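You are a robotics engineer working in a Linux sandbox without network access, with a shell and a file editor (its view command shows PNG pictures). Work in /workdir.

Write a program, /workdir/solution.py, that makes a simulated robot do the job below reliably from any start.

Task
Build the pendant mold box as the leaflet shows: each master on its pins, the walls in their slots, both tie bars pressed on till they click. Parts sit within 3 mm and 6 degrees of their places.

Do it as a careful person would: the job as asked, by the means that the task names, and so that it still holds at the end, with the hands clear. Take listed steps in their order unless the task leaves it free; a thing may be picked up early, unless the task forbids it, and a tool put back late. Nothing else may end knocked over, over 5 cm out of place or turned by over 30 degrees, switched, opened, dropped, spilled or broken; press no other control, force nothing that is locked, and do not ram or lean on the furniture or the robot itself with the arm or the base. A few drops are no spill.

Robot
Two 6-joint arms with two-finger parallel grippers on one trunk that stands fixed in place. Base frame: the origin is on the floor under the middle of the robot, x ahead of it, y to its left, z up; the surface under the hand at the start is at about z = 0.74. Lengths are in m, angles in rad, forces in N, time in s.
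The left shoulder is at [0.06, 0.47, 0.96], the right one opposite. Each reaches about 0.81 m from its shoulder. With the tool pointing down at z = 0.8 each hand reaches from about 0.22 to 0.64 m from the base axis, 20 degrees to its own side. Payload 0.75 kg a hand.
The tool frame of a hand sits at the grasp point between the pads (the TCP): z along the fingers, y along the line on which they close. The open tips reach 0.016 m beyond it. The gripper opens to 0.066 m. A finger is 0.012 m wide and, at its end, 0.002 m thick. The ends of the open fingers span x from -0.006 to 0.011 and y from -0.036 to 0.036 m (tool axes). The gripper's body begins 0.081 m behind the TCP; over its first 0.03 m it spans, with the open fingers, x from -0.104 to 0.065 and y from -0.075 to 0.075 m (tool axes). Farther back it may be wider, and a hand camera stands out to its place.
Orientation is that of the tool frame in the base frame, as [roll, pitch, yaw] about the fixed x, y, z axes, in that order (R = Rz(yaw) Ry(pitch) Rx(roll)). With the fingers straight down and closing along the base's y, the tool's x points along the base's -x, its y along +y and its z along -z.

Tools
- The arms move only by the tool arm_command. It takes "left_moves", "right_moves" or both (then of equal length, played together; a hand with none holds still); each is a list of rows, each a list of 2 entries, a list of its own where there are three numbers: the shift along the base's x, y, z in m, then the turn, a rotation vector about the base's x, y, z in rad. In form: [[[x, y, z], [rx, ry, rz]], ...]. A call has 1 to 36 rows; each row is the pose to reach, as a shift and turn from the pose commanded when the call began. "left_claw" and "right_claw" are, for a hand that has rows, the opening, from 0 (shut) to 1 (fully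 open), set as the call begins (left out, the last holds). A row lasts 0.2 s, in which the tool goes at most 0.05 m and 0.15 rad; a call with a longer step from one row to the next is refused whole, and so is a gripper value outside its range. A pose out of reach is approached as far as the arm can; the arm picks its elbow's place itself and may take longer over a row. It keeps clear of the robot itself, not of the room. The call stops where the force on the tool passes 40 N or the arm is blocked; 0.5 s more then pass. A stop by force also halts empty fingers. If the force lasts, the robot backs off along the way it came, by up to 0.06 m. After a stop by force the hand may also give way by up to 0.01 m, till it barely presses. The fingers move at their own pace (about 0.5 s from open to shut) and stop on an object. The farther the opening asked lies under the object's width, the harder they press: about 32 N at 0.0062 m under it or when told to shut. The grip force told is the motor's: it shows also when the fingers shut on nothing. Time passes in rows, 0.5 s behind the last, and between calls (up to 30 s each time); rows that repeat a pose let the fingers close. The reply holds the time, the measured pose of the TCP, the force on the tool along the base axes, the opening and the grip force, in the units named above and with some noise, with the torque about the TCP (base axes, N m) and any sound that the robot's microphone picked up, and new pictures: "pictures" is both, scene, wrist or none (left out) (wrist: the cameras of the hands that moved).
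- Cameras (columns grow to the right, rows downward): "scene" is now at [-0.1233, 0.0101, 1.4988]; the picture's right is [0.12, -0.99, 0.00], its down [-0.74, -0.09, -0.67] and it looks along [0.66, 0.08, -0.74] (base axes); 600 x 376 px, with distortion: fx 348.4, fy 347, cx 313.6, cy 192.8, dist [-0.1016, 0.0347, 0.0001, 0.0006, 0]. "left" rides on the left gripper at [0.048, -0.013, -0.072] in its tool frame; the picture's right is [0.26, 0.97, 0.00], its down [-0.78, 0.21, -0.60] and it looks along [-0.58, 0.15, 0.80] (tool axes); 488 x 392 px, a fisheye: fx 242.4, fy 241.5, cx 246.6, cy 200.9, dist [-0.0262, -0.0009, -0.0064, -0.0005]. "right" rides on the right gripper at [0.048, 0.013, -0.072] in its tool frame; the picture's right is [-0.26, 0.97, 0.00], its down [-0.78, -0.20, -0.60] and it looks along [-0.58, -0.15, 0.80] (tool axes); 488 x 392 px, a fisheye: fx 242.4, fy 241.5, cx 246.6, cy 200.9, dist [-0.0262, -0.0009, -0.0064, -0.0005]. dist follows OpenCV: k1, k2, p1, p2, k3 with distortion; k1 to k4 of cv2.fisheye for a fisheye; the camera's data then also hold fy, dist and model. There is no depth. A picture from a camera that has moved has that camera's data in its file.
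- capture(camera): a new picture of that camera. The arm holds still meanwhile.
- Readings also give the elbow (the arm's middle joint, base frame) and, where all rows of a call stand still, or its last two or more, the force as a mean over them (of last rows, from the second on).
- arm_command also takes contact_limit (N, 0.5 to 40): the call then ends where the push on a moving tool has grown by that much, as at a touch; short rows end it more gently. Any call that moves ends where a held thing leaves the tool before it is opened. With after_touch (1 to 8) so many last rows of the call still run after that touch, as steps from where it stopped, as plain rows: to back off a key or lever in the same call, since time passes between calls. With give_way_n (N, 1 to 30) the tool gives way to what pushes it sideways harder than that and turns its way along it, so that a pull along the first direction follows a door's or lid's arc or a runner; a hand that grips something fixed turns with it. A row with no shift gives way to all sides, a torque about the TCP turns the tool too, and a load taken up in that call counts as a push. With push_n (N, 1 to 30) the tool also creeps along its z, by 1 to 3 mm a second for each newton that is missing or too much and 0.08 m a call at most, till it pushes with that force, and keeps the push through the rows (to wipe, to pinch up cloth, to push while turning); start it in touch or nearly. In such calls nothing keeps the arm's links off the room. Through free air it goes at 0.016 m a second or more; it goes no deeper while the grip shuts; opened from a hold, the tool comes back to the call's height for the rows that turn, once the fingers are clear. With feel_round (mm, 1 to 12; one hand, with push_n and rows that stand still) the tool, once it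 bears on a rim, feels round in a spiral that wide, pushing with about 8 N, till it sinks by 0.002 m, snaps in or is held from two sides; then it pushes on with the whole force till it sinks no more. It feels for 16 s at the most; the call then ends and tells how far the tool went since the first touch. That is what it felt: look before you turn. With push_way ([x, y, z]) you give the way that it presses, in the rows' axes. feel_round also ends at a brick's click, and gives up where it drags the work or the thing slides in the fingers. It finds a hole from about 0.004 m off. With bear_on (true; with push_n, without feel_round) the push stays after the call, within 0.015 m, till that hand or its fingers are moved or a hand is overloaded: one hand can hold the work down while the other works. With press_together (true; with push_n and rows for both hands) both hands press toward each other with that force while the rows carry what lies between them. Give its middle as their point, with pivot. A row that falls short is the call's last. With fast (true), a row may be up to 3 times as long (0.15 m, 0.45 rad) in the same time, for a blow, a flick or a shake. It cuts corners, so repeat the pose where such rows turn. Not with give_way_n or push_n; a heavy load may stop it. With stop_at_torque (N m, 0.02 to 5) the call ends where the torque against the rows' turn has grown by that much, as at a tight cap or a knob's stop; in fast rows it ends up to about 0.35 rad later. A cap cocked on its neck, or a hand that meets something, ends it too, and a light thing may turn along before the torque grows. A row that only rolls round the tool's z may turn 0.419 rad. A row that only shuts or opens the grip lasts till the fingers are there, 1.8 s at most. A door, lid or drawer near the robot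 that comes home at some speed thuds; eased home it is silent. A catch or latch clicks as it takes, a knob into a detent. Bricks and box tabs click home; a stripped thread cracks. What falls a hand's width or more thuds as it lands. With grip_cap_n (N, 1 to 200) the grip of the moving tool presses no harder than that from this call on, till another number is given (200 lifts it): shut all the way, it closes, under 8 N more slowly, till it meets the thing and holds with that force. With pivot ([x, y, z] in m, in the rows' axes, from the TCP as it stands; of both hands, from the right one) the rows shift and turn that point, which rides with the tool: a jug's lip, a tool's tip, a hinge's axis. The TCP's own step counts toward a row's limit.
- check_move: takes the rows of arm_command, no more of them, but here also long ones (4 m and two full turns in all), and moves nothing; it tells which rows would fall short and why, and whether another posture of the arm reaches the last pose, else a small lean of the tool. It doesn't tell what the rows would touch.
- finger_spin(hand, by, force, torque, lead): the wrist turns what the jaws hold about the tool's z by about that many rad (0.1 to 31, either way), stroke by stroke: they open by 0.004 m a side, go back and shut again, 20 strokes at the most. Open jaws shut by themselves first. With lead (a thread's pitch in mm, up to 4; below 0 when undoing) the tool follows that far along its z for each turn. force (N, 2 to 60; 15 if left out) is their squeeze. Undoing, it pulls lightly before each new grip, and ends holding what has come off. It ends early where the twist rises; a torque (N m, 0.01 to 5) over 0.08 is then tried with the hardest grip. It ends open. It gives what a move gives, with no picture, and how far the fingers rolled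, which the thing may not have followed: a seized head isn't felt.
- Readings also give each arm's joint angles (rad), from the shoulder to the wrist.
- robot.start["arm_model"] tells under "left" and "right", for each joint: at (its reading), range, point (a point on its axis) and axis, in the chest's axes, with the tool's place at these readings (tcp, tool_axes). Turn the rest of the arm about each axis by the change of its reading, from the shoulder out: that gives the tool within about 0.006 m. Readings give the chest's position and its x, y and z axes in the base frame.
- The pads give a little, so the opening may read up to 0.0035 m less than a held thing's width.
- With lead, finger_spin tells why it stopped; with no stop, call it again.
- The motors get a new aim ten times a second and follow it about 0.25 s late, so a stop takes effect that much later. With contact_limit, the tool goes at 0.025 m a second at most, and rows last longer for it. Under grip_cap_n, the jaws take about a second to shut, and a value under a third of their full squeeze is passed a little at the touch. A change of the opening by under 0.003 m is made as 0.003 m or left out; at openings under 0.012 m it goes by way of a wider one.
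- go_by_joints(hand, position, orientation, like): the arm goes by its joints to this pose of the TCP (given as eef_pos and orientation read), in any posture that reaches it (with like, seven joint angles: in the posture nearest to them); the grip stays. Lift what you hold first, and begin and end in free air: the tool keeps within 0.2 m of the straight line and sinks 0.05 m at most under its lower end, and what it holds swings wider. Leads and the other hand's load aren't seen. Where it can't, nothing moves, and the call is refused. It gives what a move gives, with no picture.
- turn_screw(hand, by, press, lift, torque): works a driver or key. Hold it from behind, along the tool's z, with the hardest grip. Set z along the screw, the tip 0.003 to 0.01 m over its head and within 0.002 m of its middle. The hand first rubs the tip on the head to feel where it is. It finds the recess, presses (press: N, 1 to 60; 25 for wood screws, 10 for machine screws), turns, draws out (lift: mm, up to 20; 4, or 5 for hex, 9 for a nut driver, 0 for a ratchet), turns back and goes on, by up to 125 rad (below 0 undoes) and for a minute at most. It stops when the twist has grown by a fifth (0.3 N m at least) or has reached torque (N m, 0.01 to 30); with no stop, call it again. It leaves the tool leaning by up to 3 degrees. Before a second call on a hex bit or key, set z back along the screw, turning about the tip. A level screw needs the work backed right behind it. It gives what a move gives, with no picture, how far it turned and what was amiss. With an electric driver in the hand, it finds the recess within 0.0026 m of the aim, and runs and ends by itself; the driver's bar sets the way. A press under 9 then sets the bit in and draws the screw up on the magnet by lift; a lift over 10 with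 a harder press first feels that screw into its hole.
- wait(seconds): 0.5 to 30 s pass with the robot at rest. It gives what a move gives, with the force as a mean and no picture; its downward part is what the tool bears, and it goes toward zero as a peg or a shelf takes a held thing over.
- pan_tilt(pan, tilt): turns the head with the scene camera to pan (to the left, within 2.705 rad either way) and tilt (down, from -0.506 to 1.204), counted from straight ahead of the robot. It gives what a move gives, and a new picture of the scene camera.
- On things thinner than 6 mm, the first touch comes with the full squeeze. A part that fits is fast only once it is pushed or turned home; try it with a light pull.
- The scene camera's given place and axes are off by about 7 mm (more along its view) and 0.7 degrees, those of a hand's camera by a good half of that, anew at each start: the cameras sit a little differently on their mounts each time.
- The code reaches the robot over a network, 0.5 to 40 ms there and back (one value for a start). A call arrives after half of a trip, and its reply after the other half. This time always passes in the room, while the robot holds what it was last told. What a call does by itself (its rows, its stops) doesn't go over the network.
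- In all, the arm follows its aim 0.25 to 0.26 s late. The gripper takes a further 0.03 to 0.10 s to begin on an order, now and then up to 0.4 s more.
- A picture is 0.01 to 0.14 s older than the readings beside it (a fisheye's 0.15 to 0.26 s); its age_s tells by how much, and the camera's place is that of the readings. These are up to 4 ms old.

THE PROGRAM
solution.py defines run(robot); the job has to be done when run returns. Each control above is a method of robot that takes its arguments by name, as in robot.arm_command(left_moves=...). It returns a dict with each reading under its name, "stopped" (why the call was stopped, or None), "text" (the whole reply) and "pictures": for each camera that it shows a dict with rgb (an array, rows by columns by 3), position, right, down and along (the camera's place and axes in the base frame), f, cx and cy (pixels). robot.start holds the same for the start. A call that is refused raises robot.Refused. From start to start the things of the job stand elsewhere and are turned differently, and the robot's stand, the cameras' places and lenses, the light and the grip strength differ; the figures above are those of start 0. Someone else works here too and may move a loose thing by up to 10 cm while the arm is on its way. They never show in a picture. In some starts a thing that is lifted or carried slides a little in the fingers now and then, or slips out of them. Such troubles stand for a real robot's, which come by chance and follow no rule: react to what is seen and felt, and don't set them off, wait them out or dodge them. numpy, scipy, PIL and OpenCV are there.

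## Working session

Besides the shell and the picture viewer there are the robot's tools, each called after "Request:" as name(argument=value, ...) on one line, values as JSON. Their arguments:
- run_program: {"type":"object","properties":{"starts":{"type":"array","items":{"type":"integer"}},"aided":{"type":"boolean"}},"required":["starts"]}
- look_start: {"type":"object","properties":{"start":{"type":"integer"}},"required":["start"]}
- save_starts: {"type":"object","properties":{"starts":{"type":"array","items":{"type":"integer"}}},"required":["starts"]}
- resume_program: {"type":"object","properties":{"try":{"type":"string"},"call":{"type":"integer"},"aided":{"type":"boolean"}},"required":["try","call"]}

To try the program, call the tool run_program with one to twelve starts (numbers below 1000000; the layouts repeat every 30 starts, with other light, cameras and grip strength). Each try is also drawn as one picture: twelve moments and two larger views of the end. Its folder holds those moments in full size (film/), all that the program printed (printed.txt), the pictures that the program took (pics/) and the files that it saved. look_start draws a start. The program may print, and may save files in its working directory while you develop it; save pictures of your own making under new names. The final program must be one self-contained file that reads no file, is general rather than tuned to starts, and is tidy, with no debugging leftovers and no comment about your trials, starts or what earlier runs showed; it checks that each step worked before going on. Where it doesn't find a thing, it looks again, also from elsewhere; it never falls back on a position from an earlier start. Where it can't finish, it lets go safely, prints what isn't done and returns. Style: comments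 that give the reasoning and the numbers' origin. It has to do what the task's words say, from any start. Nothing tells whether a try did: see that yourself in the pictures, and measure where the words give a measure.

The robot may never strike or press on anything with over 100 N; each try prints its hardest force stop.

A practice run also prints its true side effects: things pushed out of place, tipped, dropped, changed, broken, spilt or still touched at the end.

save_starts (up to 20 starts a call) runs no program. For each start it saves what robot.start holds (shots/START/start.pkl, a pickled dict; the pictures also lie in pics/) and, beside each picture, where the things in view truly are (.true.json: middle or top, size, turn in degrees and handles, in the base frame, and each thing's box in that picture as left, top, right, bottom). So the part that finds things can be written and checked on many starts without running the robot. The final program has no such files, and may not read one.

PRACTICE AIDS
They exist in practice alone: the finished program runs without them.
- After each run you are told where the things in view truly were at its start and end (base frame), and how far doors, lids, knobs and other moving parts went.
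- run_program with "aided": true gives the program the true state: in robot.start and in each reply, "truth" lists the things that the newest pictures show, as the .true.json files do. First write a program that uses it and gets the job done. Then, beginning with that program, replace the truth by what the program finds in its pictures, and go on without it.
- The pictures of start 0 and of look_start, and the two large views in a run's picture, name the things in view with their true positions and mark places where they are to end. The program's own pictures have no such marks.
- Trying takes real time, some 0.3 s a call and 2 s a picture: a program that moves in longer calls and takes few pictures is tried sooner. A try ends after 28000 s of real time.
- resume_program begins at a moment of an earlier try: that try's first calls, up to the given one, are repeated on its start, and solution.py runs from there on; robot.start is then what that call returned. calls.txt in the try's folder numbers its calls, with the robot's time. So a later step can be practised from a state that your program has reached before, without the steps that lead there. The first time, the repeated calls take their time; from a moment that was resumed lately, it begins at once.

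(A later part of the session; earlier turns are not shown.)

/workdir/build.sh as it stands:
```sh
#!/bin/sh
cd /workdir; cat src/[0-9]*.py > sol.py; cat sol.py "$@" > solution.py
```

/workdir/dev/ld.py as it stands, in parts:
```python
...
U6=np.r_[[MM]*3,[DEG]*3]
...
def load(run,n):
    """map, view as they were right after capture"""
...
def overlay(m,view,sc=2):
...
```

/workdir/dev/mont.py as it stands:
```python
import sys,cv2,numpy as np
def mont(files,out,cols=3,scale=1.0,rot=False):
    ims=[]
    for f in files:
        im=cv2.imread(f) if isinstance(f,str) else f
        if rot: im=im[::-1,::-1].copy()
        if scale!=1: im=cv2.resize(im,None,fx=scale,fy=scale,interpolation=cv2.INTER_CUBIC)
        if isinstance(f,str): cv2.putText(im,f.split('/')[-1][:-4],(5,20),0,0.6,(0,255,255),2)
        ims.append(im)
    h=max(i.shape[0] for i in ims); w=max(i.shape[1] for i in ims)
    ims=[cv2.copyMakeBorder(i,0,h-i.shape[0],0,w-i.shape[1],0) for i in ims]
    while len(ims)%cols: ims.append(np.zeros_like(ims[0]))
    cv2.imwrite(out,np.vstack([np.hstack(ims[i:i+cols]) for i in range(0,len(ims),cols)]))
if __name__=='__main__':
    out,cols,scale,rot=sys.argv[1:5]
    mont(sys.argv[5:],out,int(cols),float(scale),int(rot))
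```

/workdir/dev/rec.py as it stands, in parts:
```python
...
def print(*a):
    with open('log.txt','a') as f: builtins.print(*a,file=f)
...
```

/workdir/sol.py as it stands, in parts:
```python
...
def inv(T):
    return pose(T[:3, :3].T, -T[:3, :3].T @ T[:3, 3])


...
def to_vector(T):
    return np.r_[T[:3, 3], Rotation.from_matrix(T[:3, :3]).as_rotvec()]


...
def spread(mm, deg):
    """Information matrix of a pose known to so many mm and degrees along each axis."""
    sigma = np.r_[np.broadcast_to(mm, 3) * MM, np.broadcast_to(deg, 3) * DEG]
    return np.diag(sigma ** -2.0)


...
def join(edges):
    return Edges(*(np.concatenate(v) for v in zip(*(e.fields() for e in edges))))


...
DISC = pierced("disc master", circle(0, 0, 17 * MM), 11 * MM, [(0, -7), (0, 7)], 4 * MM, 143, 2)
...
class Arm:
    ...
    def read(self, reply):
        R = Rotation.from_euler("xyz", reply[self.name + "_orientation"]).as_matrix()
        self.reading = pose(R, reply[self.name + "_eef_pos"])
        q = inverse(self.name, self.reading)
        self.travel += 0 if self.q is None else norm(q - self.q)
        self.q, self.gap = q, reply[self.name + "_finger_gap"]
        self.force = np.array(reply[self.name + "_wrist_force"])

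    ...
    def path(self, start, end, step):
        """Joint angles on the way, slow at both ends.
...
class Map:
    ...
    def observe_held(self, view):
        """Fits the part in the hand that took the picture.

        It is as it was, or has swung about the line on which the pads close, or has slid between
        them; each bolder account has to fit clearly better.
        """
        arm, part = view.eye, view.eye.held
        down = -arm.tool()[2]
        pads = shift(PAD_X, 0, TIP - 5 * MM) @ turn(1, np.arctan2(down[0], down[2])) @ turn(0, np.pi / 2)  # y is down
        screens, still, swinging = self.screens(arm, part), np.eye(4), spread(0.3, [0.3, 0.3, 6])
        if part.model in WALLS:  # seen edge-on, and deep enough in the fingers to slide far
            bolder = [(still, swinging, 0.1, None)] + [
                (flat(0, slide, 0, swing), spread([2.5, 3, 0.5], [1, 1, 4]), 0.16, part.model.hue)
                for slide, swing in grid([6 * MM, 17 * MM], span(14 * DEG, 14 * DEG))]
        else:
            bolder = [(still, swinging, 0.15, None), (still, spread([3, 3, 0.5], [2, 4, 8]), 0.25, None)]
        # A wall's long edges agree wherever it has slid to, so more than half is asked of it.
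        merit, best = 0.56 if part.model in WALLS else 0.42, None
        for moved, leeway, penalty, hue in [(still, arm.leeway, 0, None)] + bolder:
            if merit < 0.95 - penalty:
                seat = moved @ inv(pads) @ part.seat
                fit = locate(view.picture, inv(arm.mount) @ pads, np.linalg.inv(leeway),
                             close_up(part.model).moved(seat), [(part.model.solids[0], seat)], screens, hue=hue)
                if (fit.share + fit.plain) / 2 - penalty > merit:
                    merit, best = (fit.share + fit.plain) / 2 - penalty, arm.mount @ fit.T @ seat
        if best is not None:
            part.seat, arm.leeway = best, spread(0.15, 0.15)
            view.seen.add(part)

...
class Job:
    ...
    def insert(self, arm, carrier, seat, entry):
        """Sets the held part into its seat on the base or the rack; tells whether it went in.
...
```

```bash
cd /workdir; awk '/INSERT.*disc/{f=1} f{print; n++} n>75{exit}' runs/037_start437/log.txt | grep -v "^  down" | cut -c1-200 | head -60
```

```text
INSERT[102] right disc master
  L30[105] r 0.9s seen:ba,di,ra | held disc  sh0.70/0.70 d[ 0.1  0.2  0.   0.  -0.  -0. ] | base sh0.87 m5 d[ 0.9  1.5  5.8 -0.5  0.2 -0.1]
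  L31[107] r 0.8s seen:ba,di,ra | held disc  sh0.76/0.75 d[-0.  0.  0. -0. -0. -0.] | base sh0.86 m3 d[ 0.6  1.3 -0.3 -0.2  0.1 -0.1]
  L32[110] r 0.7s seen:ba,di,ra | held disc  sh0.73/0.73 d[-0.1 -0.1  0.   0.  -0.  -0. ] | base sh0.85 m4 d[-0.5 -0.9  0.6 -0.5  0.2 -0.2]
  hover[110] [-1.2 -1.1 10.8 -0.4  0.3 -0. ] lag0.0 F[-1. -1.  1.] gap32.4
  L33[113] r 0.7s seen:ba,di,ra | held disc  sh0.75/0.75 d[ 0.  0.  0. -0. -0. -0.] | base sh0.86 m2 d[-0.1  0.9 -0.5 -0.   0.1 -0.1]
  borne[113] [-0.3  0.8  4.9  0.1  0.   0.1] lag0.0 F[-4. -6. 11.] gap32.4
  L34[115] r 0.6s seen:ba,di,ra | held disc  sh0.76/0.75 d[-0. -0.  0.  0. -0. -0.] | base sh0.86 m0 d[ 0.   0.2  0.1  0.   0.  -0.1]
  L35[119] r 0.7s seen:ba,di,ra | held disc  sh0.71/0.73 d[ 0.  0.  0. -0. -0. -0.] | base sh0.84 m0 d[ 0.   0.1  0.1  0.  -0.1 -0.1]
  hover[119] [-0.1 -0.4 10.  -0.  -0.1 -0. ] lag0.0 F[ 1. -0. -2.] gap32.4
  L36[124] r 0.8s seen:ba,di,ra | held disc  sh0.73/0.73 d[-0.  0.  0. -0. -0. -0.] | base sh0.84 m0 d[-0.1 -0.  -0.1 -0.1 -0.  -0. ]
  borne[124] [-0.3 -0.2  4.1  0.2  0.1 -0.1] lag0.0 F[-1. -1.  7.] gap32.4
  L37[126] r 0.7s seen:ba,di,ra | held disc  sh0.76/0.76 d[ 0. -0.  0. -0. -0. -0.] | base sh0.86 m0 d[-0.  -0.3  0.4 -0.  -0.  -0.1]
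  L38[128] r 0.6s seen:ba,di,ra | held disc  sh0.74/0.74 d[ 0.  0.  0. -0. -0. -0.] | base sh0.87 m1 d[ 0.3  0.4 -0.3 -0.  -0.2 -0.1]
  hover[128] [-0.8  0.8 11.3  0.2 -0.1 -0.2] lag0.0 F[ 1.  0. -1.] gap32.4
  L39[132] r 0.7s seen:ba,di,ra | held disc  sh0.75/0.75 d[-0.  0.  0. -0. -0. -0.] | base sh0.85 m1 d[-0.3 -0.  -0.  -0.1 -0.  -0.1]
  borne[132] [-0.8  1.6  5.9 -0.   0.  -0.1] lag0.0 F[-2. -3.  6.] gap32.4
  L40[134] r 0.6s seen:ba,di,ra | held disc  sh0.73/0.71 d[-0.  0.  0. -0. -0. -0.] | base sh0.84 m0 d[ 0.1 -0.   0.3 -0.  -0.1  0. ]
  L41[137] r 0.7s seen:ba,di,ra | held disc  sh0.72/0.73 d[ 0. -0.  0. -0. -0. -0.] | base sh0.83 m1 d[ 0.   0.5  0.1  0.1 -0.1 -0. ]
  hover[137] [ 0.2 -0.9 11.2 -0.  -0.1  0. ] lag0.0 F[-1. -1. -1.] gap32.4
  L42[143] r 0.7s seen:ba,di | held disc  sh0.74/0.72 d[-0. -0.  0. -0. -0. -0.] | base sh0.85 m0 d[-0.1 -0.3  0.3 -0.1 -0.1 -0.1]
  borne[143] [-0.3 -0.5  4.2 -0.1 -0.2  0.3] lag0.0 F[-2. -2.  6.] gap32.4
  L43[145] r 0.7s seen:ba,di,ra,ti | held disc  sh0.75/0.75 d[ 0. -0.  0.  0. -0. -0.] | base sh0.87 m0 d[-0.1 -0.3  0.1 -0.1 -0.1 -0.1]
  L44[149] r 0.7s seen:ba,di,ra | held disc  sh0.75/0.75 d[ 0.  0.  0. -0. -0. -0.] | base sh0.84 m5 d[ 1.3  0.5 -0.5  0.1 -0.4 -0. ]
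  hover[149] [ 1.2  0.6 11.7  0.1 -0.1  0.1] lag0.0 F[ 1.  2. -0.] gap32.4
  L45[153] r 0.8s seen:ba,di,ra | held disc  sh0.75/0.74 d[-0.  0.  0. -0. -0. -0.] | base sh0.86 m1 d[-1.  -0.2  0.7 -0.2  0.1 -0.1]
  borne[153] [ 0.4  1.9  5.9 -0.   0.1  0.1] lag0.0 F[2. 2. 7.] gap32.4
  L46[155] r 0.7s seen:ba,di,ra | held disc  sh0.73/0.74 d[ 0.  0.  0. -0. -0. -0.] | base sh0.84 m0 d[-0.   0.  -0.2  0.  -0.1 -0. ]
  L47[158] r 0.7s seen:ba,di,ra | held disc  sh0.73/0.74 d[-0.1 -0.   0.   0.  -0.  -0. ] | base sh0.84 m0 d[-0.1 -0.2  0.1 -0.  -0.1 -0.1]
  hover[158] [-1.4 -0.8  9.6 -0.1  0.1 -0.1] lag0.0 F[ 1.  0. -1.] gap32.4
  L48[164] r 0.6s seen:ba,di | held disc  sh0.74/0.74 d[ 0. -0. -0.  0. -0. -0.] | base sh0.85 m0 d[-0.2 -0.1  0.1 -0.1 -0.1  0. ]
  borne[164] [-0.4 -0.3  4.   0.  -0.4  0.1] lag0.0 F[-2. -3.  8.] gap32.4
  L49[166] r 0.7s seen:ba,di,ra | held disc  sh0.74/0.73 d[ 0. -0.  0.  0. -0. -0.] | base sh0.85 m0 d[ 0.  -0.   0.3 -0.  -0.1 -0.1]
SET_DOWN[166] right disc master
  L50[168] r 0.4s seen:ba,di,ti | held disc  sh0.62/0.70/0.92 d[ 0.   0.9 -0.6  5.2  0.5 -7.6] | base sh0.90 m1 d[-1.5 -0.2  2.2 -0.2  0.   0.2]
  L51[174] r 0.6s seen:ba,di | 
TROUBLE[174] the disc master did not go in
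PICK[176] left disc master at [ 0.456 -0.041] merit 2.7 lean 18 width 34
  L52[179] l 0.1s seen:ba,di | 
  L53[182] l 0.6s seen:ba,di,te | 
  L54[186] l 0.1s seen:ba,di | held disc  sh0.98 d[ 0.4 -1.3 -3.4  0.2 -0.9 -0.3] | base sh0.91 m3 d[-1.3  0.5  2.   0.3 -0.3  0.1]
INSERT[186] left disc master
  L55[189] l 0.2s seen:ba,di,ra,ti | held disc  sh0.93 d[0.  0.1 0.  0.  0.  0. ] | base sh0.92 m3 d[ 1.5 -2.3 -2.2 -0.1  0.1  0.2]
  L56[191] l 0.3s seen:ba,di,ra,ti | held disc  sh0.87 d[0.  0.1 0.  0.1 0.  0. ] | base sh0.89 m6 d[ 0.9 -0.4  0.2  0.2  0.4  0. ]
  L57[194] l 0.3s seen:ba,di,ra,ti | held disc  sh0.85 d[-0.  -0.   0.1  0.  -0.1  0. ] | base sh0.90 m4 d[-0.3  0.4  0.7  0.4  0.3  0.2]
  hover[194] [-0.2 -0.2 11.4  0.2  0.2  0.2] lag0.0 F[-2.  3.  0.] gap32.8
  L58[197] l 0.3s seen:ba,di,ra,ti | held disc  sh0.83 d[ 0.   0.1  0.1 -0.  -0.1  0. ] | base sh0.89 m2 d[ 0.  -0.2 -0.6  0.2  0.1  0.1]
  borne[197] [ 0.8 -0.9  6.1 -0.1 -0.2 -0.1] lag0.0 F[-0. -2.  8.] gap32.8
  L59[199] l 0.3s seen:ba,di,ra,ti | held disc  sh0.80 d[-0.   0.   0.   0.  -0.1  0. ] | base sh0.91 m2 d[ 0.2 -0.   0.2  0.1  0.1  0.2]
  L60[203] l 0.3s seen:ba,di,ra,ti | held disc  sh0.88 d[-0.  -0.   0.1  0.  -0.1  0. ] | base sh0.89 m9 d[ 0.5 -1.1 -2.8 -0.   0.1  0.2]
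  L61[208] l 0.6s seen:ba,di,ra,ti | held disc  sh0.79/0.84 d[ 0.   0.1  0.  -0.  -0.   0. ] | base sh0.92 m8 d[-0.3  1.   3.6  0.3  0.2  0.2]
  L62[212] l 0.3s seen:ba,di,ra,ti | held disc  sh0.86 d[ 0.   0.   0.   0.1 -0.   0. ] | base sh0.90 m12 d[-0.6  1.  -1.4  0.4  0.2  0.2]
```

```bash
cd /workdir; cat dev/ld.py; grep -n "L29\[\|L28\[" runs/037_start437/log.txt | cut -c1-220
```

```text
import sys,pickle,time;sys.path.insert(0,'/workdir');sys.path.insert(0,'/workdir/dev')
import sol
from sol import *
from mont import mont
np.set_printoptions(linewidth=200,suppress=True)
U6=np.r_[[MM]*3,[DEG]*3]
MODELS={m.name:m for m in [*vars(sol).values(),*sol.FALLEN.values()] if isinstance(m,Model)}
class Un(pickle.Unpickler):
    def persistent_load(s,k): return None if k=='robot' else MODELS[k]
def load(run,n):
    """map, view as they were right after capture"""
    m,eye,P=Un(open('/workdir/runs/%s/look%03d.pkl'%(run,n),'rb')).load()
    if len(m.things[0].slots)==3:
        keep=np.r_[np.arange(18),np.concatenate([18+6*k+np.array([0,1,5]) for k in range(13)])]
        x=np.zeros(96);x[keep]=m.x;Pn=np.zeros((96,96));Pn[np.ix_(keep,keep)]=m.P;m.x,m.P=x,Pn
        for k,t in enumerate(m.things): t.slots=18+6*k+np.arange(6);x[t.slots[2]]=t.model.rest
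    for t in m.things:
        if not hasattr(t,'kind'): t.kind,t.askew,t.spot=t.model,False,None
    m.left.offset,m.right.offset,m.head.offset=m.x[:6],m.x[6:12],m.x[12:18]
    for a in (m.left,m.right):
        if not hasattr(a,'leeway'): a.leeway=spread(1,1)
    rgb=cv2.imdecode(P.rgb,1);R=P.pose
    d=dict(rgb=rgb,f=P.focal[0],fy=P.focal[1],cx=P.centre[0],cy=P.centre[1],dist=P.dist,model='fisheye' if P.fisheye else 'x',right=R[:3,0],down=R[:3,1],along=R[:3,2],position=R[:3,3])
    return m,View(d,eye)
def overlay(m,view,sc=2):
    P=view.picture;im=cv2.resize(P.rgb[...,::-1],None,fx=sc,fy=sc,interpolation=cv2.INTER_CUBIC)
    for t in [t for t in m.loose() if t.known]+([view.eye.held] if view.eye.held else []):
        e,s=m.shape(t)
        if not len(e): continue
        T=inv(view.eye.camera())@m.pose(t);e=visible_edges(P,T,e,s,m.screens(view.eye,t))
        for u in P.project(apply(T,e.point)): cv2.circle(im,tuple(int(v) for v in np.round((u*sc+(sc-1)/2)*8)),5,(0,255,0) if t in view.seen else (0,0,255),-1,cv2.LINE_AA,3)
    return im
52:  L28[98] r 0.1s seen:di | 
53:  L29[102] r 0.6s seen:di | held disc  sh0.84 d[-0.4 -0.1  1.6 -0.4  0.5 -1. ]
```

```bash
cd /workdir; cat > /tmp/t1.py <<'E'
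import sys;sys.path.insert(0,'/workdir/dev')
from ld import *
F=[]
_l=sol.locate
def loc(*a,**k):
    f=_l(*a,**k);F.append(f);return f
sol.locate=loc
ims=[]
for n in (29,30,31,34,37,40,43,46,49,50):
    out=[]
    for lw in (None,spread(2,[2,5,1]),spread(2,[4,5,4])):
        m,v=load('037_start437',n);a=v.eye;old=a.held.seat
        if lw is not None: a.leeway=lw
        F.clear();m.observe_held(v)
        out.append('%s %s'%('/'.join('%.2f'%((f.share+f.plain)/2) for f in F),(to_vector(inv(old)@a.held.seat)/U6).round(1)))
        if n in(34,50) and (lw is None or len(out)==3): ims.append(overlay(m,v)[250:784,200:800])
    print(n,' | '.join(out))
cv2.imwrite('v/m1.png',np.vstack([np.hstack(ims[:2]),np.hstack(ims[2:])]))
E
python3 /tmp/t1.py
```

```text
29 0.84 [-0.4 -0.1  1.6 -0.4  0.5 -1. ] | 0.84 [-0.4 -0.1  1.6 -0.4  0.5 -1. ] | 0.84 [-0.9 -0.4  1.8 -2.3  3.9  0.4]
30 0.70/0.70 [ 0.1  0.2  0.   0.  -0.  -0. ] | 0.85 [ 0.3  0.3  0.6  0.3 -1.1 -8.6] | 0.88 [ 0.5  0.5  0.8  2.5 -2.5 -9.4]
31 0.76/0.75 [-0.  0.  0. -0. -0. -0.] | 0.98 [ 0.1 -0.1  0.4 -0.2 -0.8 -7.8] | 0.98 [ 0.2 -0.1  0.4 -0.4 -1.1 -7.8]
34 0.76/0.75 [-0. -0.  0.  0. -0. -0.] | 0.98 [ 0.1 -0.1  0.2  0.  -0.2 -8. ] | 0.98 [ 0.1 -0.   0.2  0.2 -0.5 -8.1]
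37 0.76/0.76 [ 0. -0.  0. -0. -0. -0.] | 0.99 [ 0.1 -0.1  0.3  0.1 -0.2 -7.9] | 0.99 [ 0.1 -0.   0.3  0.3 -0.5 -8. ]
40 0.73/0.71 [-0.  0.  0. -0. -0. -0.] | 0.96 [ 0.1 -0.1  0.2 -0.1 -0.6 -7.8] | 0.96 [ 0.2 -0.   0.3  0.  -1.  -7.8]
43 0.75/0.75 [ 0. -0.  0.  0. -0. -0.] | 0.98 [ 0.1 -0.   0.2  0.1 -0.2 -7.8] | 0.98 [ 0.1  0.   0.2  0.5 -0.5 -7.9]
46 0.73/0.74 [ 0.  0.  0. -0. -0. -0.] | 0.98 [ 0.2 -0.1  0.3 -0.2 -0.8 -7.6] | 0.98 [ 0.2 -0.1  0.4 -0.2 -1.1 -7.6]
49 0.74/0.73 [ 0. -0.  0.  0. -0. -0.] | 0.98 [ 0.   0.   0.   0.2 -0.  -7.7] | 0.98 [ 0.1  0.1  0.   0.7 -0.2 -7.8]
50 0.62/0.70/0.92 [ 0.   0.9 -0.6  5.2  0.5 -7.6] | 0.89 [-0.2  0.4 -0.9  0.8  1.5 -6.9] | 0.92 [-0.3  1.  -0.8  5.5  2.1 -7.4]
```

View /workdir/v/m1.png

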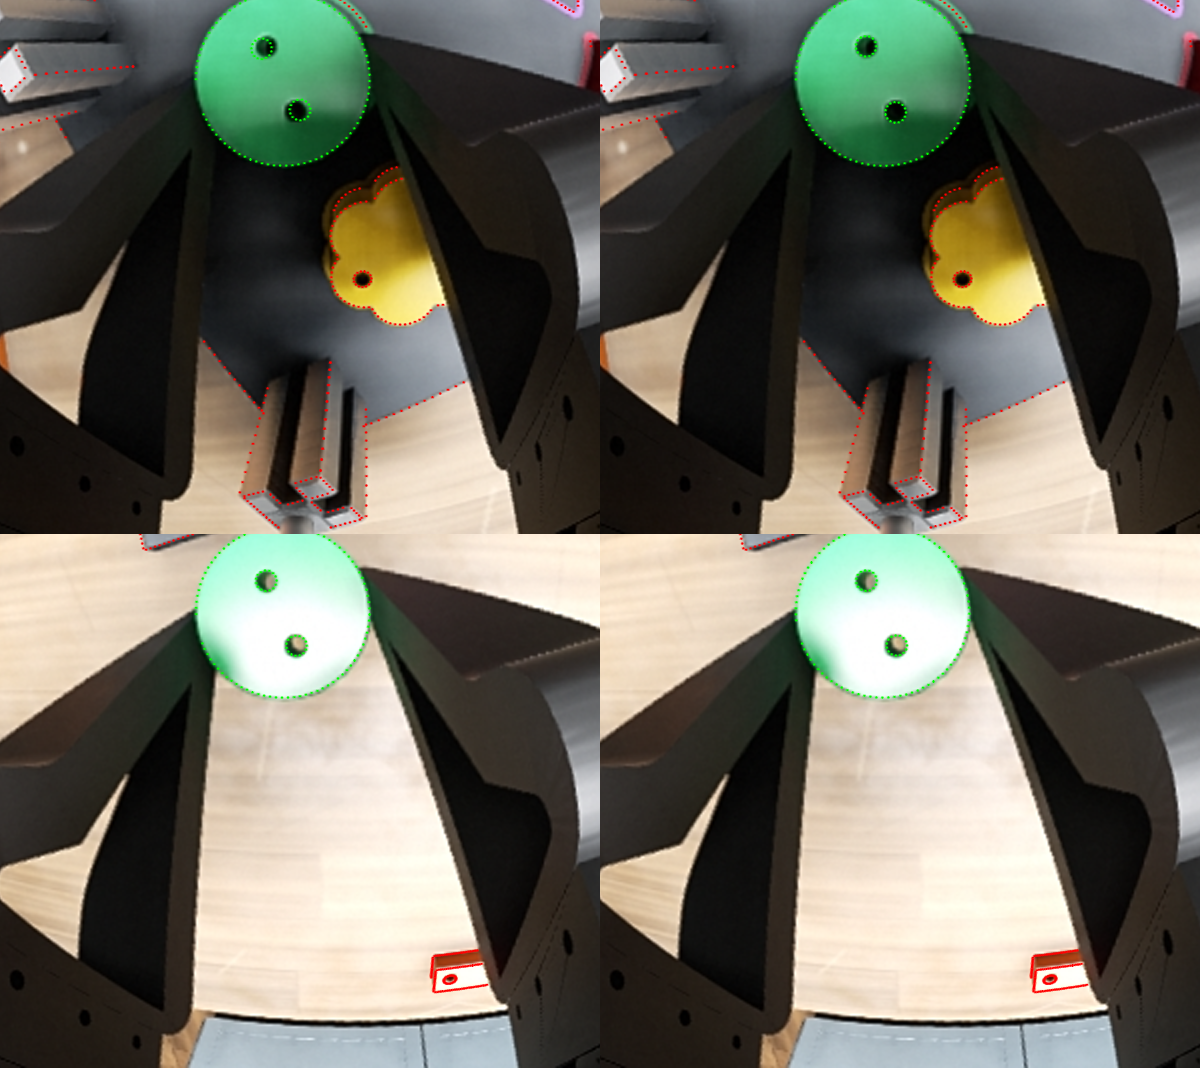

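```bash
cd /workdir; cat dev/ed.py; rm -rf src_037; cp -r src src_037; cp sol.py sol_037.py
python3 - <<'E'
p='src/4_map.py';s=open(p).read()
a="""            bolder = [(still, swinging, 0.15, None), (still, spread([3, 3, 0.5], [2, 4, 8]), 0.25, None)]
"""
b="""            bolder = [(still, swinging, 0.15, None), (still, spread([3, 3, 0.5], [2, 4, 8]), 0.25, None)]
            if part.model is DISC:  # only its holes tell its turn, and over the pale table they hardly show
                bolder.insert(0, (still, spread(0.3, [0.3, 6, 0.3]), 0.08, None))
"""
assert a in s;open(p,'w').write(s.replace(a,b))
E
./build.sh
cat > /tmp/t2.py <<'E'
import sys,glob,re;sys.path.insert(0,'/workdir/dev')
from ld import *
F=[]
_l=sol.locate
def loc(*a,**k):
    f=_l(*a,**k);F.append(f);return f
sol.locate=loc
tot=0
for d in sorted(glob.glob('runs/03[4-7]_*')):
    if not glob.glob(d+'/look001.pkl'): continue
    for l in open(d+'/log.txt'):
        g=re.match(r'  L(\d+)\[.*held disc +sh([\d./]+) d(\[.*?\])',l)
        if not g: continue
        m,v=load(d[5:],int(g[1]));a=v.eye;old=a.held.seat;F.clear();m.observe_held(v);tot+=1
        dd=to_vector(inv(old)@a.held.seat)/U6
        was=np.array(g[3].strip('[]').split(),float)
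        if abs(dd[5]-was[5])>1: print(d[5:],g[1],g[2],'->','/'.join('%.2f'%((f.share+f.plain)/2) for f in F),dd.round(1))
print(tot)
E
python3 /tmp/t2.py
```

```text
import glob
def _file(a):
    fs=[f for f in sorted(glob.glob('/workdir/src/[0-9]*.py')) if a in open(f).read()]
    if len(fs)!=1 or open(fs[0]).read().count(a)!=1: print('!! FAILED',len(fs),repr(a[:70])); return None
    return fs[0]
def sub(a,b):
    f=_file(a)
    if f: s=open(f).read(); open(f,'w').write(s.replace(a,b))
def between(a,b,new):
    f=_file(a)
    if f:
        s=open(f).read(); i=s.index(a); j=len(s) if b is None else s.find(b,i)
        if j<0: print('!! FAILED end',b); return
        open(f,'w').write(s[:i]+new+s[j:])
037_start437 30 0.70/0.70 -> 0.70/0.84/0.70 [ 0.1  0.3  0.2  0.1 -0.  -8.1]
037_start437 31 0.76/0.75 -> 0.76/0.98 [ 0.   0.   0.2  0.1 -0.  -7.8]
037_start437 32 0.73/0.73 -> 0.73/0.96 [-0.  -0.1  0.1  0.1 -0.  -8. ]
037_start437 33 0.75/0.75 -> 0.75/0.98 [ 0.1  0.   0.1  0.  -0.  -7.9]
037_start437 34 0.76/0.75 -> 0.76/0.98 [ 0.  -0.   0.1  0.1  0.1 -8. ]
037_start437 35 0.71/0.73 -> 0.71/0.95 [ 0.1  0.   0.2  0.1 -0.  -7.8]
037_start437 36 0.73/0.73 -> 0.73/0.96 [ 0.  -0.   0.1  0.  -0.1 -7.9]
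037_start437 37 0.76/0.76 -> 0.76/0.99 [ 0.  -0.1  0.1  0.1  0.1 -7.9]
037_start437 38 0.74/0.74 -> 0.74/0.97 [ 0.1  0.   0.1  0.  -0.  -7.6]
037_start437 39 0.75/0.75 -> 0.75/0.98 [ 0.  -0.   0.1  0.  -0.  -7.8]
037_start437 40 0.73/0.71 -> 0.73/0.96 [ 0.  -0.   0.1  0.1  0.  -7.7]
037_start437 41 0.72/0.73 -> 0.72/0.98 [ 0.1 -0.   0.2  0.  -0.  -7.6]
037_start437 42 0.74/0.72 -> 0.74/0.96 [-0.  -0.   0.1  0.  -0.  -7.8]
037_start437 43 0.75/0.75 -> 0.75/0.98 [ 0.  -0.   0.1  0.1  0.1 -7.8]
037_start437 44 0.75/0.75 -> 0.75/0.99 [ 0.1  0.   0.1  0.  -0.  -7.5]
037_start437 45 0.75/0.74 -> 0.75/0.98 [ 0.  -0.   0.1  0.  -0.  -7.7]
037_start437 46 0.73/0.74 -> 0.73/0.97 [ 0.  -0.   0.1  0.  -0.  -7.5]
037_start437 47 0.73/0.74 -> 0.73/0.97 [-0.  -0.   0.1  0.1 -0.  -7.7]
037_start437 48 0.74/0.74 -> 0.74/0.98 [ 0.1 -0.   0.1  0.  -0.  -7.8]
037_start437 49 0.74/0.73 -> 0.74/0.98 [ 0.  -0.   0.   0.1  0.1 -7.6]
251
```

```bash
cd /workdir; ./build.sh dev/rec.py
```

```text
(no output)
```

Request:
run_program(starts=[440,441,442,443,444,445,446,447,448,449,450,451])

```text
start 440: the program ran to its end; ended at 804 s after 440 calls; force stops 0; side effects: none; picture: runs/038_start440/film.png
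truly, at the start (base frame, m): mold box base middle [0.517, 0.037, 0.776], turned 142.0 degrees; heart master middle [0.293, -0.215, 0.746], turned -10.0 degrees; flower master middle [0.31, 0.031, 0.746], turned -179.0 degrees; teardrop master middle [0.289, -0.278, 0.746], turned -9.0 degrees; disc master middle [0.356, 0.086, 0.746], turned -98.0 degrees; long mold wall middle [0.284, 0.279, 0.77], turned -112.0 degrees; short mold wall middle [0.331, 0.26, 0.77], turned -112.0 degrees; long mold wall middle [0.377, 0.242, 0.77], turned -112.0 degrees; short mold wall middle [0.423, 0.223, 0.77], turned -112.0 degrees; tie bar middle [0.397, -0.187, 0.747], turned 4.0 degrees; tie bar middle [0.538, -0.238, 0.747], turned -17.0 degrees; wall rack middle [0.354, 0.251, 0.749], turned -112.0 degrees
truly, at the end (base frame, m): mold box base middle [0.432, 0.069, 0.776], turned 178.0 degrees; heart master middle [0.464, 0.045, 0.762], turned 178.0 degrees; flower master middle [0.398, 0.046, 0.762], turned 178.0 degrees; teardrop master middle [0.466, 0.091, 0.762], turned 178.0 degrees; disc master middle [0.4, 0.095, 0.762], turned -3.0 degrees; long mold wall middle [0.435, 0.124, 0.778], turned 178.0 degrees; short mold wall middle [0.507, 0.067, 0.778], turned 88.0 degrees; long mold wall middle [0.43, 0.015, 0.778], turned 178.0 degrees; short mold wall middle [0.357, 0.072, 0.778], turned -92.0 degrees; tie bar middle [0.51, 0.066, 0.808], turned 178.0 degrees; tie bar middle [0.354, 0.072, 0.808], turned -2.0 degrees; wall rack middle [0.351, 0.253, 0.749], turned -112.0 degrees
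END placed 10 latched 2 calls 440 looks 115 real 1025s cpu 108s

start 441: the program ran to its end; ended at 672 s after 380 calls; force stops 0; side effects: none; picture: runs/038_start441/film.png
truly, at the start (base frame, m): mold box base middle [0.424, 0.131, 0.776], turned 175.0 degrees; heart master middle [0.336, -0.078, 0.746], turned 133.0 degrees; flower master middle [0.246, -0.108, 0.746], turned 27.0 degrees; teardrop master middle [0.271, 0.084, 0.746], turned -5.0 degrees; disc master middle [0.504, -0.158, 0.746], turned 130.0 degrees; long mold wall middle [0.382, 0.332, 0.77], turned -86.0 degrees; short mold wall middle [0.431, 0.336, 0.77], turned -86.0 degrees; long mold wall middle [0.481, 0.339, 0.77], turned -86.0 degrees; short mold wall middle [0.531, 0.343, 0.77], turned -86.0 degrees; tie bar middle [0.431, -0.196, 0.747], turned -16.0 degrees; tie bar middle [0.316, -0.226, 0.747], turned -77.0 degrees; wall rack middle [0.456, 0.337, 0.749], turned -86.0 degrees
truly, at the end (base frame, m): mold box base middle [0.424, 0.131, 0.776], turned 175.0 degrees; heart master middle [0.455, 0.105, 0.762], turned 175.0 degrees; flower master middle [0.39, 0.11, 0.762], turned 175.0 degrees; teardrop master middle [0.46, 0.151, 0.762], turned 175.0 degrees; disc master middle [0.394, 0.158, 0.762], turned -5.0 degrees; long mold wall middle [0.43, 0.186, 0.778], turned -5.0 degrees; short mold wall middle [0.499, 0.125, 0.778], turned -95.0 degrees; long mold wall middle [0.42, 0.076, 0.778], turned 175.0 degrees; short mold wall middle [0.35, 0.138, 0.778], turned -95.0 degrees; tie bar middle [0.502, 0.124, 0.808], turned 175.0 degrees; tie bar middle [0.347, 0.138, 0.808], turned 175.0 degrees; wall rack middle [0.453, 0.337,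 0.749], turned -86.0 degrees
END placed 10 latched 2 calls 380 looks 102 real 928s cpu 79s

start 442: the program ran to its end; ended at 703 s after 372 calls; force stops 0; side effects: none; picture: runs/038_start442/film.png
truly, at the start (base frame, m): mold box base middle [0.486, 0.124, 0.776], turned -38.0 degrees; heart master middle [0.316, -0.027, 0.746], turned 159.0 degrees; flower master middle [0.26, -0.19, 0.746], turned 131.0 degrees; teardrop master middle [0.329, 0.113, 0.746], turned -162.0 degrees; disc master middle [0.248, 0.069, 0.746], turned 31.0 degrees; long mold wall middle [0.254, 0.327, 0.77], turned -82.0 degrees; short mold wall middle [0.303, 0.334, 0.77], turned -82.0 degrees; long mold wall middle [0.353, 0.341, 0.77], turned -82.0 degrees; short mold wall middle [0.402, 0.347, 0.77], turned -82.0 degrees; tie bar middle [0.416, -0.084, 0.747], turned -14.0 degrees; tie bar middle [0.51, -0.094, 0.747], turned 18.0 degrees; wall rack middle [0.328, 0.337, 0.749], turned -82.0 degrees
truly, at the end (base frame, m): mold box base middle [0.428, 0.161, 0.776], turned -54.0 degrees; heart master middle [0.427, 0.201, 0.762], turned -54.0 degrees; flower master middle [0.467, 0.149, 0.762], turned 126.0 degrees; teardrop master middle [0.39, 0.174, 0.762], turned -54.0 degrees; disc master middle [0.429, 0.121, 0.762], turned -54.0 degrees; long mold wall middle [0.472, 0.194, 0.778], turned 126.0 degrees; long mold wall middle [0.383, 0.129, 0.778], turned -54.0 degrees; short mold wall middle [0.472, 0.101, 0.778], turned 36.0 degrees; tie bar middle [0.382, 0.224, 0.808], turned -54.0 degrees; tie bar middle [0.474, 0.099, 0.808], turned -54.0 degrees; wall rack middle [0.326, 0.337, 0.749], turned -82.0 degrees
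END placed 10 latched 2 calls 372 looks 100 real 905s cpu 83s

start 443: the program ran to its end; ended at 788 s after 456 calls; force stops 0; side effects: none; picture: runs/038_start443/film.png
truly, at the start (base frame, m): mold box base middle [0.524, 0.1, 0.776], turned -176.0 degrees; heart master middle [0.282, 0.175, 0.746], turned 145.0 degrees; flower master middle [0.27, -0.023, 0.746], turned 123.0 degrees; teardrop master middle [0.361, 0.127, 0.746], turned -123.0 degrees; disc master middle [0.333, -0.094, 0.746], turned -180.0 degrees; long mold wall middle [0.401, 0.316, 0.77], turned -115.0 degrees; short mold wall middle [0.446, 0.295, 0.77], turned -115.0 degrees; long mold wall middle [0.492, 0.275, 0.77], turned -115.0 degrees; short mold wall middle [0.537, 0.254, 0.77], turned -115.0 degrees; tie bar middle [0.458, -0.119, 0.747], turned -179.0 degrees; tie bar middle [0.586, -0.047, 0.747], turned -72.0 degrees; wall rack middle [0.469, 0.285, 0.749], turned -115.0 degrees
truly, at the end (base frame, m): mold box base middle [0.506, 0.106, 0.776], turned -174.0 degrees; heart master middle [0.542, 0.086, 0.762], turned -174.0 degrees; flower master middle [0.476, 0.078, 0.762], turned -174.0 degrees; teardrop master middle [0.536, 0.133, 0.762], turned -174.0 degrees; disc master middle [0.471, 0.126, 0.762], turned 6.0 degrees; long mold wall middle [0.513, 0.051, 0.778], turned -174.0 degrees; short mold wall middle [0.581, 0.115, 0.778], turned -84.0 degrees; long mold wall middle [0.501, 0.161, 0.778], turned -174.0 degrees; short mold wall middle [0.432, 0.098, 0.778], turned -84.0 degrees; tie bar middle [0.429, 0.097, 0.808], turned -174.0 degrees; tie bar middle [0.584, 0.114, 0.808], turned -174.0 degrees; wall rack middle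 [0.466, 0.287, 0.749], turned -115.0 degrees
END placed 10 latched 2 calls 456 looks 112 real 1012s cpu 96s

start 444: the program ran to its end; ended at 791 s after 423 calls; force stops 0; side effects: none; picture: runs/038_start444/film.png
truly, at the start (base frame, m): mold box base middle [0.528, 0.153, 0.776], turned 8.0 degrees; heart master middle [0.37, 0.126, 0.746], turned -37.0 degrees; flower master middle [0.366, -0.01, 0.746], turned -44.0 degrees; teardrop master middle [0.376, -0.187, 0.746], turned 176.0 degrees; disc master middle [0.556, 0.021, 0.746], turned 126.0 degrees; long mold wall middle [0.321, 0.311, 0.77], turned -63.0 degrees; short mold wall middle [0.365, 0.334, 0.77], turned -63.0 degrees; long mold wall middle [0.41, 0.357, 0.77], turned -63.0 degrees; short mold wall middle [0.454, 0.379, 0.77], turned -63.0 degrees; tie bar middle [0.404, -0.098, 0.747], turned -67.0 degrees; tie bar middle [0.594, -0.126, 0.747], turned -166.0 degrees; wall rack middle [0.387, 0.345, 0.749], turned -63.0 degrees
truly, at the end (base frame, m): mold box base middle [0.528, 0.152, 0.776], turned 8.0 degrees; heart master middle [0.492, 0.17, 0.762], turned 8.0 degrees; flower master middle [0.558, 0.181, 0.762], turned 8.0 degrees; teardrop master middle [0.499, 0.125, 0.762], turned 8.0 degrees; disc master middle [0.564, 0.133, 0.762], turned -172.0 degrees; long mold wall middle [0.52, 0.207, 0.778], turned 8.0 degrees; short mold wall middle [0.454, 0.142, 0.778], turned -82.0 degrees; long mold wall middle [0.536, 0.098, 0.778], turned -172.0 degrees; short mold wall middle [0.602, 0.163, 0.778], turned 98.0 degrees; tie bar middle [0.451, 0.142, 0.808], turned 8.0 degrees; tie bar middle [0.605, 0.163, 0.808], turned -172.0 degrees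; wall rack middle [0.386, 0.345, 0.749], turned -63.0 degrees
END placed 10 latched 2 calls 423 looks 114 real 1026s cpu 85s

start 445: the program ran to its end; ended at 783 s after 437 calls; force stops 0; side effects: none; picture: runs/038_start445/film.png
truly, at the start (base frame, m): mold box base middle [0.432, -0.042, 0.776], turned 91.0 degrees; heart master middle [0.253, 0.117, 0.746], turned -28.0 degrees; flower master middle [0.274, -0.09, 0.746], turned -12.0 degrees; teardrop master middle [0.247, -0.266, 0.746], turned -1.0 degrees; disc master middle [0.386, -0.319, 0.746], turned -65.0 degrees; long mold wall middle [0.321, 0.215, 0.77], turned -102.0 degrees; short mold wall middle [0.37, 0.204, 0.77], turned -102.0 degrees; long mold wall middle [0.419, 0.194, 0.77], turned -102.0 degrees; short mold wall middle [0.468, 0.184, 0.77], turned -102.0 degrees; tie bar middle [0.559, -0.244, 0.747], turned -139.0 degrees; tie bar middle [0.355, -0.24, 0.747], turned 86.0 degrees; wall rack middle [0.395, 0.199, 0.749], turned -102.0 degrees; pendant mold box leaflet middle [0.767, -0.131, 0.873], turned -88.0 degrees
truly, at the end (base frame, m): mold box base middle [0.393, 0.001, 0.776], turned 72.0 degrees; heart master middle [0.361, -0.024, 0.762], turned 72.0 degrees; flower master middle [0.381, 0.039, 0.762], turned -108.0 degrees; teardrop master middle [0.405, -0.038, 0.762], turned 72.0 degrees; disc master middle [0.426, 0.025, 0.762], turned 72.0 degrees; long mold wall middle [0.445, -0.016, 0.778], turned 72.0 degrees; short mold wall middle [0.371, -0.071, 0.778], turned 162.0 degrees; long mold wall middle [0.341, 0.017, 0.778], turned -108.0 degrees; short mold wall middle [0.416, 0.072, 0.778], turned 162.0 degrees;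 tie bar middle [0.369, -0.074, 0.808], turned 72.0 degrees; tie bar middle [0.417, 0.075, 0.808], turned 72.0 degrees; wall rack middle [0.389, 0.201, 0.749], turned -103.0 degrees
END placed 10 latched 2 calls 437 looks 119 real 1041s cpu 103s

start 446: the program ran to its end; ended at 708 s after 389 calls; force stops 0; side effects: none; picture: runs/038_start446/film.png
truly, at the start (base frame, m): mold box base middle [0.483, 0.075, 0.776], turned -89.0 degrees; heart master middle [0.515, -0.106, 0.746], turned 25.0 degrees; flower master middle [0.294, -0.037, 0.746], turned -129.0 degrees; teardrop master middle [0.338, 0.056, 0.746], turned 12.0 degrees; disc master middle [0.294, -0.217, 0.746], turned -65.0 degrees; long mold wall middle [0.299, 0.335, 0.77], turned -122.0 degrees; short mold wall middle [0.341, 0.308, 0.77], turned -122.0 degrees; long mold wall middle [0.383, 0.282, 0.77], turned -122.0 degrees; short mold wall middle [0.425, 0.255, 0.77], turned -122.0 degrees; tie bar middle [0.299, -0.123, 0.747], turned 113.0 degrees; tie bar middle [0.444, -0.118, 0.747], turned -2.0 degrees; wall rack middle [0.362, 0.295, 0.749], turned -122.0 degrees
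truly, at the end (base frame, m): mold box base middle [0.483, 0.075, 0.776], turned -89.0 degrees; heart master middle [0.506, 0.108, 0.762], turned -89.0 degrees; flower master middle [0.508, 0.042, 0.762], turned -89.0 degrees; teardrop master middle [0.46, 0.107, 0.762], turned -89.0 degrees; disc master middle [0.459, 0.041, 0.762], turned 91.0 degrees; long mold wall middle [0.429, 0.073, 0.778], turned -89.0 degrees; short mold wall middle [0.485, -0.001, 0.778], turned -179.0 degrees; long mold wall middle [0.538, 0.076, 0.778], turned 91.0 degrees; short mold wall middle [0.482, 0.149, 0.778], turned 1.0 degrees; tie bar middle [0.485, -0.003, 0.808], turned -89.0 degrees; tie bar middle [0.482, 0.153, 0.808], turned -89.0 degrees; wall rack middle [0.359, 0.297, 0.749], turned -122.0 degrees
END placed 10 latched 2 calls 389 looks 104 real 941s cpu 97s

start 447: the program ran to its end; ended at 726 s after 390 calls; force stops 0; side effects: none; picture: runs/038_start447/film.png
truly, at the start (base frame, m): mold box base middle [0.427, 0.053, 0.776], turned 165.0 degrees; heart master middle [0.319, -0.095, 0.746], turned 58.0 degrees; flower master middle [0.498, -0.164, 0.746], turned 81.0 degrees; teardrop master middle [0.233, -0.265, 0.746], turned 40.0 degrees; disc master middle [0.226, -0.149, 0.746], turned -107.0 degrees; long mold wall middle [0.243, 0.238, 0.77], turned -69.0 degrees; short mold wall middle [0.29, 0.257, 0.77], turned -69.0 degrees; long mold wall middle [0.336, 0.275, 0.77], turned -69.0 degrees; short mold wall middle [0.383, 0.293, 0.77], turned -69.0 degrees; tie bar middle [0.376, -0.158, 0.747], turned -180.0 degrees; tie bar middle [0.249, 0.07, 0.747], turned -15.0 degrees; wall rack middle [0.313, 0.266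, 0.749], turned -69.0 degrees; pendant mold box leaflet middle [0.739, -0.081, 0.873], turned -83.0 degrees
truly, at the end (base frame, m): mold box base middle [0.409, 0.076, 0.776], turned 166.0 degrees; heart master middle [0.435, 0.046, 0.762], turned 166.0 degrees; flower master middle [0.371, 0.061, 0.762], turned 168.0 degrees; teardrop master middle [0.447, 0.09, 0.762], turned 165.0 degrees; disc master middle [0.383, 0.108, 0.762], turned 165.0 degrees; long mold wall middle [0.423, 0.129, 0.778], turned -14.0 degrees; short mold wall middle [0.337, 0.094, 0.778], turned -104.0 degrees; long mold wall middle [0.396, 0.022, 0.778], turned 166.0 degrees; short mold wall middle [0.482, 0.057, 0.778], turned 76.0 degrees; tie bar middle [0.334, 0.095, 0.808], turned -14.0 degrees; tie bar middle [0.485, 0.057, 0.808], turned -14.0 degrees; wall rack middle [0.312, 0.266, 0.749], turned -69.0 degrees
END placed 10 latched 2 calls 390 looks 101 real 934s cpu 91s

start 448: the program ran to its end; ended at 762 s after 421 calls; force stops 0; side effects: none; picture: runs/038_start448/film.png
truly, at the start (base frame, m): mold box base middle [0.565, 0.14, 0.776], turned 89.0 degrees; heart master middle [0.438, 0.059, 0.746], turned 12.0 degrees; flower master middle [0.342, -0.004, 0.746], turned -29.0 degrees; teardrop master middle [0.309, 0.09, 0.746], turned 62.0 degrees; disc master middle [0.533, -0.077, 0.746], turned 40.0 degrees; long mold wall middle [0.311, 0.384, 0.77], turned -103.0 degrees; short mold wall middle [0.359, 0.373, 0.77], turned -103.0 degrees; long mold wall middle [0.408, 0.361, 0.77], turned -103.0 degrees; short mold wall middle [0.457, 0.35, 0.77], turned -103.0 degrees; tie bar middle [0.478, -0.01, 0.747], turned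 -93.0 degrees; tie bar middle [0.427, 0.187, 0.747], turned -156.0 degrees; wall rack middle [0.384, 0.367, 0.749], turned -103.0 degrees
truly, at the end (base frame, m): mold box base middle [0.559, 0.158, 0.776], turned 98.0 degrees; heart master middle [0.541, 0.122, 0.762], turned 98.0 degrees; flower master middle [0.531, 0.187, 0.762], turned -82.0 degrees; teardrop master middle [0.586, 0.129, 0.762], turned 98.0 degrees; disc master middle [0.578, 0.194, 0.762], turned 99.0 degrees; long mold wall middle [0.613, 0.165, 0.778], turned 98.0 degrees; short mold wall middle [0.57, 0.084, 0.778], turned -172.0 degrees; long mold wall middle [0.505, 0.149, 0.778], turned 98.0 degrees; short mold wall middle [0.548, 0.232, 0.778], turned -172.0 degrees; tie bar middle [0.57, 0.081, 0.808], turned -82.0 degrees; tie bar middle [0.548, 0.235, 0.808], turned -82.0 degrees; wall rack middle [0.381, 0.368, 0.749], turned -103.0 degrees
END placed 10 latched 2 calls 421 looks 112 real 1055s cpu 149s

start 449: the program ran to its end; ended at 822 s after 449 calls; force stops 0; side effects: none; picture: runs/038_start449/film.png
truly, at the start (base frame, m): mold box base middle [0.474, 0.072, 0.776], turned -171.0 degrees; heart master middle [0.505, -0.185, 0.746], turned -168.0 degrees; flower master middle [0.326, -0.053, 0.746], turned 71.0 degrees; teardrop master middle [0.505, -0.254, 0.746], turned 2.0 degrees; disc master middle [0.421, -0.079, 0.746], turned 176.0 degrees; long mold wall middle [0.298, 0.262, 0.77], turned -97.0 degrees; short mold wall middle [0.348, 0.256, 0.77], turned -97.0 degrees; long mold wall middle [0.398, 0.25, 0.77], turned -97.0 degrees; short mold wall middle [0.447, 0.244, 0.77], turned -97.0 degrees; tie bar middle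 [0.34, -0.272, 0.747], turned -66.0 degrees; tie bar middle [0.575, -0.131, 0.747], turned -19.0 degrees; wall rack middle [0.373, 0.253, 0.749], turned -97.0 degrees; pendant mold box leaflet middle [0.742, -0.007, 0.873], turned -85.0 degrees
truly, at the end (base frame, m): mold box base middle [0.474, 0.072, 0.776], turned -171.0 degrees; heart master middle [0.511, 0.054, 0.762], turned -171.0 degrees; flower master middle [0.446, 0.043, 0.762], turned 9.0 degrees; teardrop master middle [0.504, 0.099, 0.762], turned -171.0 degrees; disc master middle [0.438, 0.09, 0.762], turned -172.0 degrees; long mold wall middle [0.467, 0.126, 0.778], turned -171.0 degrees; short mold wall middle [0.401, 0.06, 0.778], turned 99.0 degrees; long mold wall middle [0.483, 0.017, 0.778], turned -171.0 degrees; short mold wall middle [0.549, 0.083, 0.778], turned 99.0 degrees; tie bar middle [0.397, 0.06, 0.808], turned -171.0 degrees; tie bar middle [0.552, 0.083, 0.808], turned 9.0 degrees; wall rack middle [0.37, 0.254, 0.749], turned -96.0 degrees
END placed 10 latched 2 calls 449 looks 120 real 1050s cpu 88s

start 450: the program ran to its end; ended at 941 s after 515 calls; force stops 0; side effects: none; picture: runs/038_start450/film.png
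truly, at the start (base frame, m): mold box base middle [0.521, 0.095, 0.776], turned 18.0 degrees; heart master middle [0.318, -0.134, 0.746], turned 96.0 degrees; flower master middle [0.368, -0.248, 0.746], turned 166.0 degrees; teardrop master middle [0.463, -0.062, 0.746], turned -5.0 degrees; disc master middle [0.391, -0.11, 0.746], turned 73.0 degrees; long mold wall middle [0.351, 0.287, 0.77], turned -92.0 degrees; short mold wall middle [0.401, 0.286, 0.77], turned -92.0 degrees; long mold wall middle [0.451, 0.284, 0.77], turned -92.0 degrees; short mold wall middle [0.501, 0.283, 0.77], turned -92.0 degrees; tie bar middle [0.298, 0.062, 0.747], turned -47.0 degrees; tie bar middle [0.566, -0.168, 0.747], turned 97.0 degrees; wall rack middle [0.426, 0.285, 0.749], turned -92.0 degrees; pendant mold box leaflet middle [0.765, 0.109, 0.873], turned -90.0 degrees
truly, at the end (base frame, m): mold box base middle [0.491, 0.116, 0.776], turned 14.0 degrees; heart master middle [0.454, 0.13, 0.762], turned 17.0 degrees; flower master middle [0.517, 0.147, 0.762], turned 15.0 degrees; teardrop master middle [0.465, 0.085, 0.762], turned 14.0 degrees; disc master middle [0.529, 0.101, 0.762], turned 14.0 degrees; long mold wall middle [0.505, 0.062, 0.778], turned -165.0 degrees; short mold wall middle [0.563, 0.135, 0.778], turned 105.0 degrees; long mold wall middle [0.477, 0.169, 0.778], turned -165.0 degrees; short mold wall middle [0.419, 0.097, 0.778], turned 104.0 degrees; tie bar middle [0.415, 0.096, 0.808], turned -165.0 degrees; tie bar middle [0.566, 0.135, 0.808], turned 14.0 degrees; wall rack middle [0.421, 0.286, 0.749], turned -92.0 degrees
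END placed 10 latched 2 calls 515 looks 134 real 1249s cpu 126s

start 451: the program ran to its end; ended at 813 s after 439 calls; force stops 0; side effects: none; picture: runs/038_start451/film.png
truly, at the start (base frame, m): mold box base middle [0.552, 0.088, 0.776], turned -106.0 degrees; heart master middle [0.3, 0.129, 0.746], turned 84.0 degrees; flower master middle [0.34, -0.27, 0.745], turned -161.0 degrees; teardrop master middle [0.399, 0.024, 0.746], turned 175.0 degrees; disc master middle [0.407, 0.105, 0.746], turned 13.0 degrees; long mold wall middle [0.474, 0.303, 0.77], turned -77.0 degrees; short mold wall middle [0.523, 0.314, 0.77], turned -77.0 degrees; long mold wall middle [0.572, 0.325, 0.77], turned -77.0 degrees; short mold wall middle [0.621, 0.336, 0.77], turned -77.0 degrees; tie bar middle [0.417, -0.158, 0.747], turned 34.0 degrees; tie bar middle [0.581, -0.09, 0.747], turned 84.0 degrees; wall rack middle [0.547, 0.319, 0.749], turned -77.0 degrees
truly, at the end (base frame, m): mold box base middle [0.487, 0.11, 0.776], turned -96.0 degrees; heart master middle [0.513, 0.141, 0.762], turned -96.0 degrees; flower master middle [0.507, 0.075, 0.762], turned -96.0 degrees; teardrop master middle [0.466, 0.146, 0.762], turned -95.0 degrees; disc master middle [0.46, 0.08, 0.762], turned -96.0 degrees; long mold wall middle [0.541, 0.105, 0.778], turned 84.0 degrees; short mold wall middle [0.48, 0.035, 0.778], turned 174.0 degrees; long mold wall middle [0.432, 0.115, 0.778], turned -96.0 degrees; short mold wall middle [0.495, 0.185, 0.778], turned -6.0 degrees; tie bar middle [0.479, 0.033, 0.808], turned -96.0 degrees; tie bar middle [0.494, 0.188, 0.808], turned 84.0 degrees; wall rack middle [0.542, 0.319, 0.749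], turned -78.0 degrees
END placed 10 latched 2 calls 439 looks 118 real 1137s cpu 142s
```

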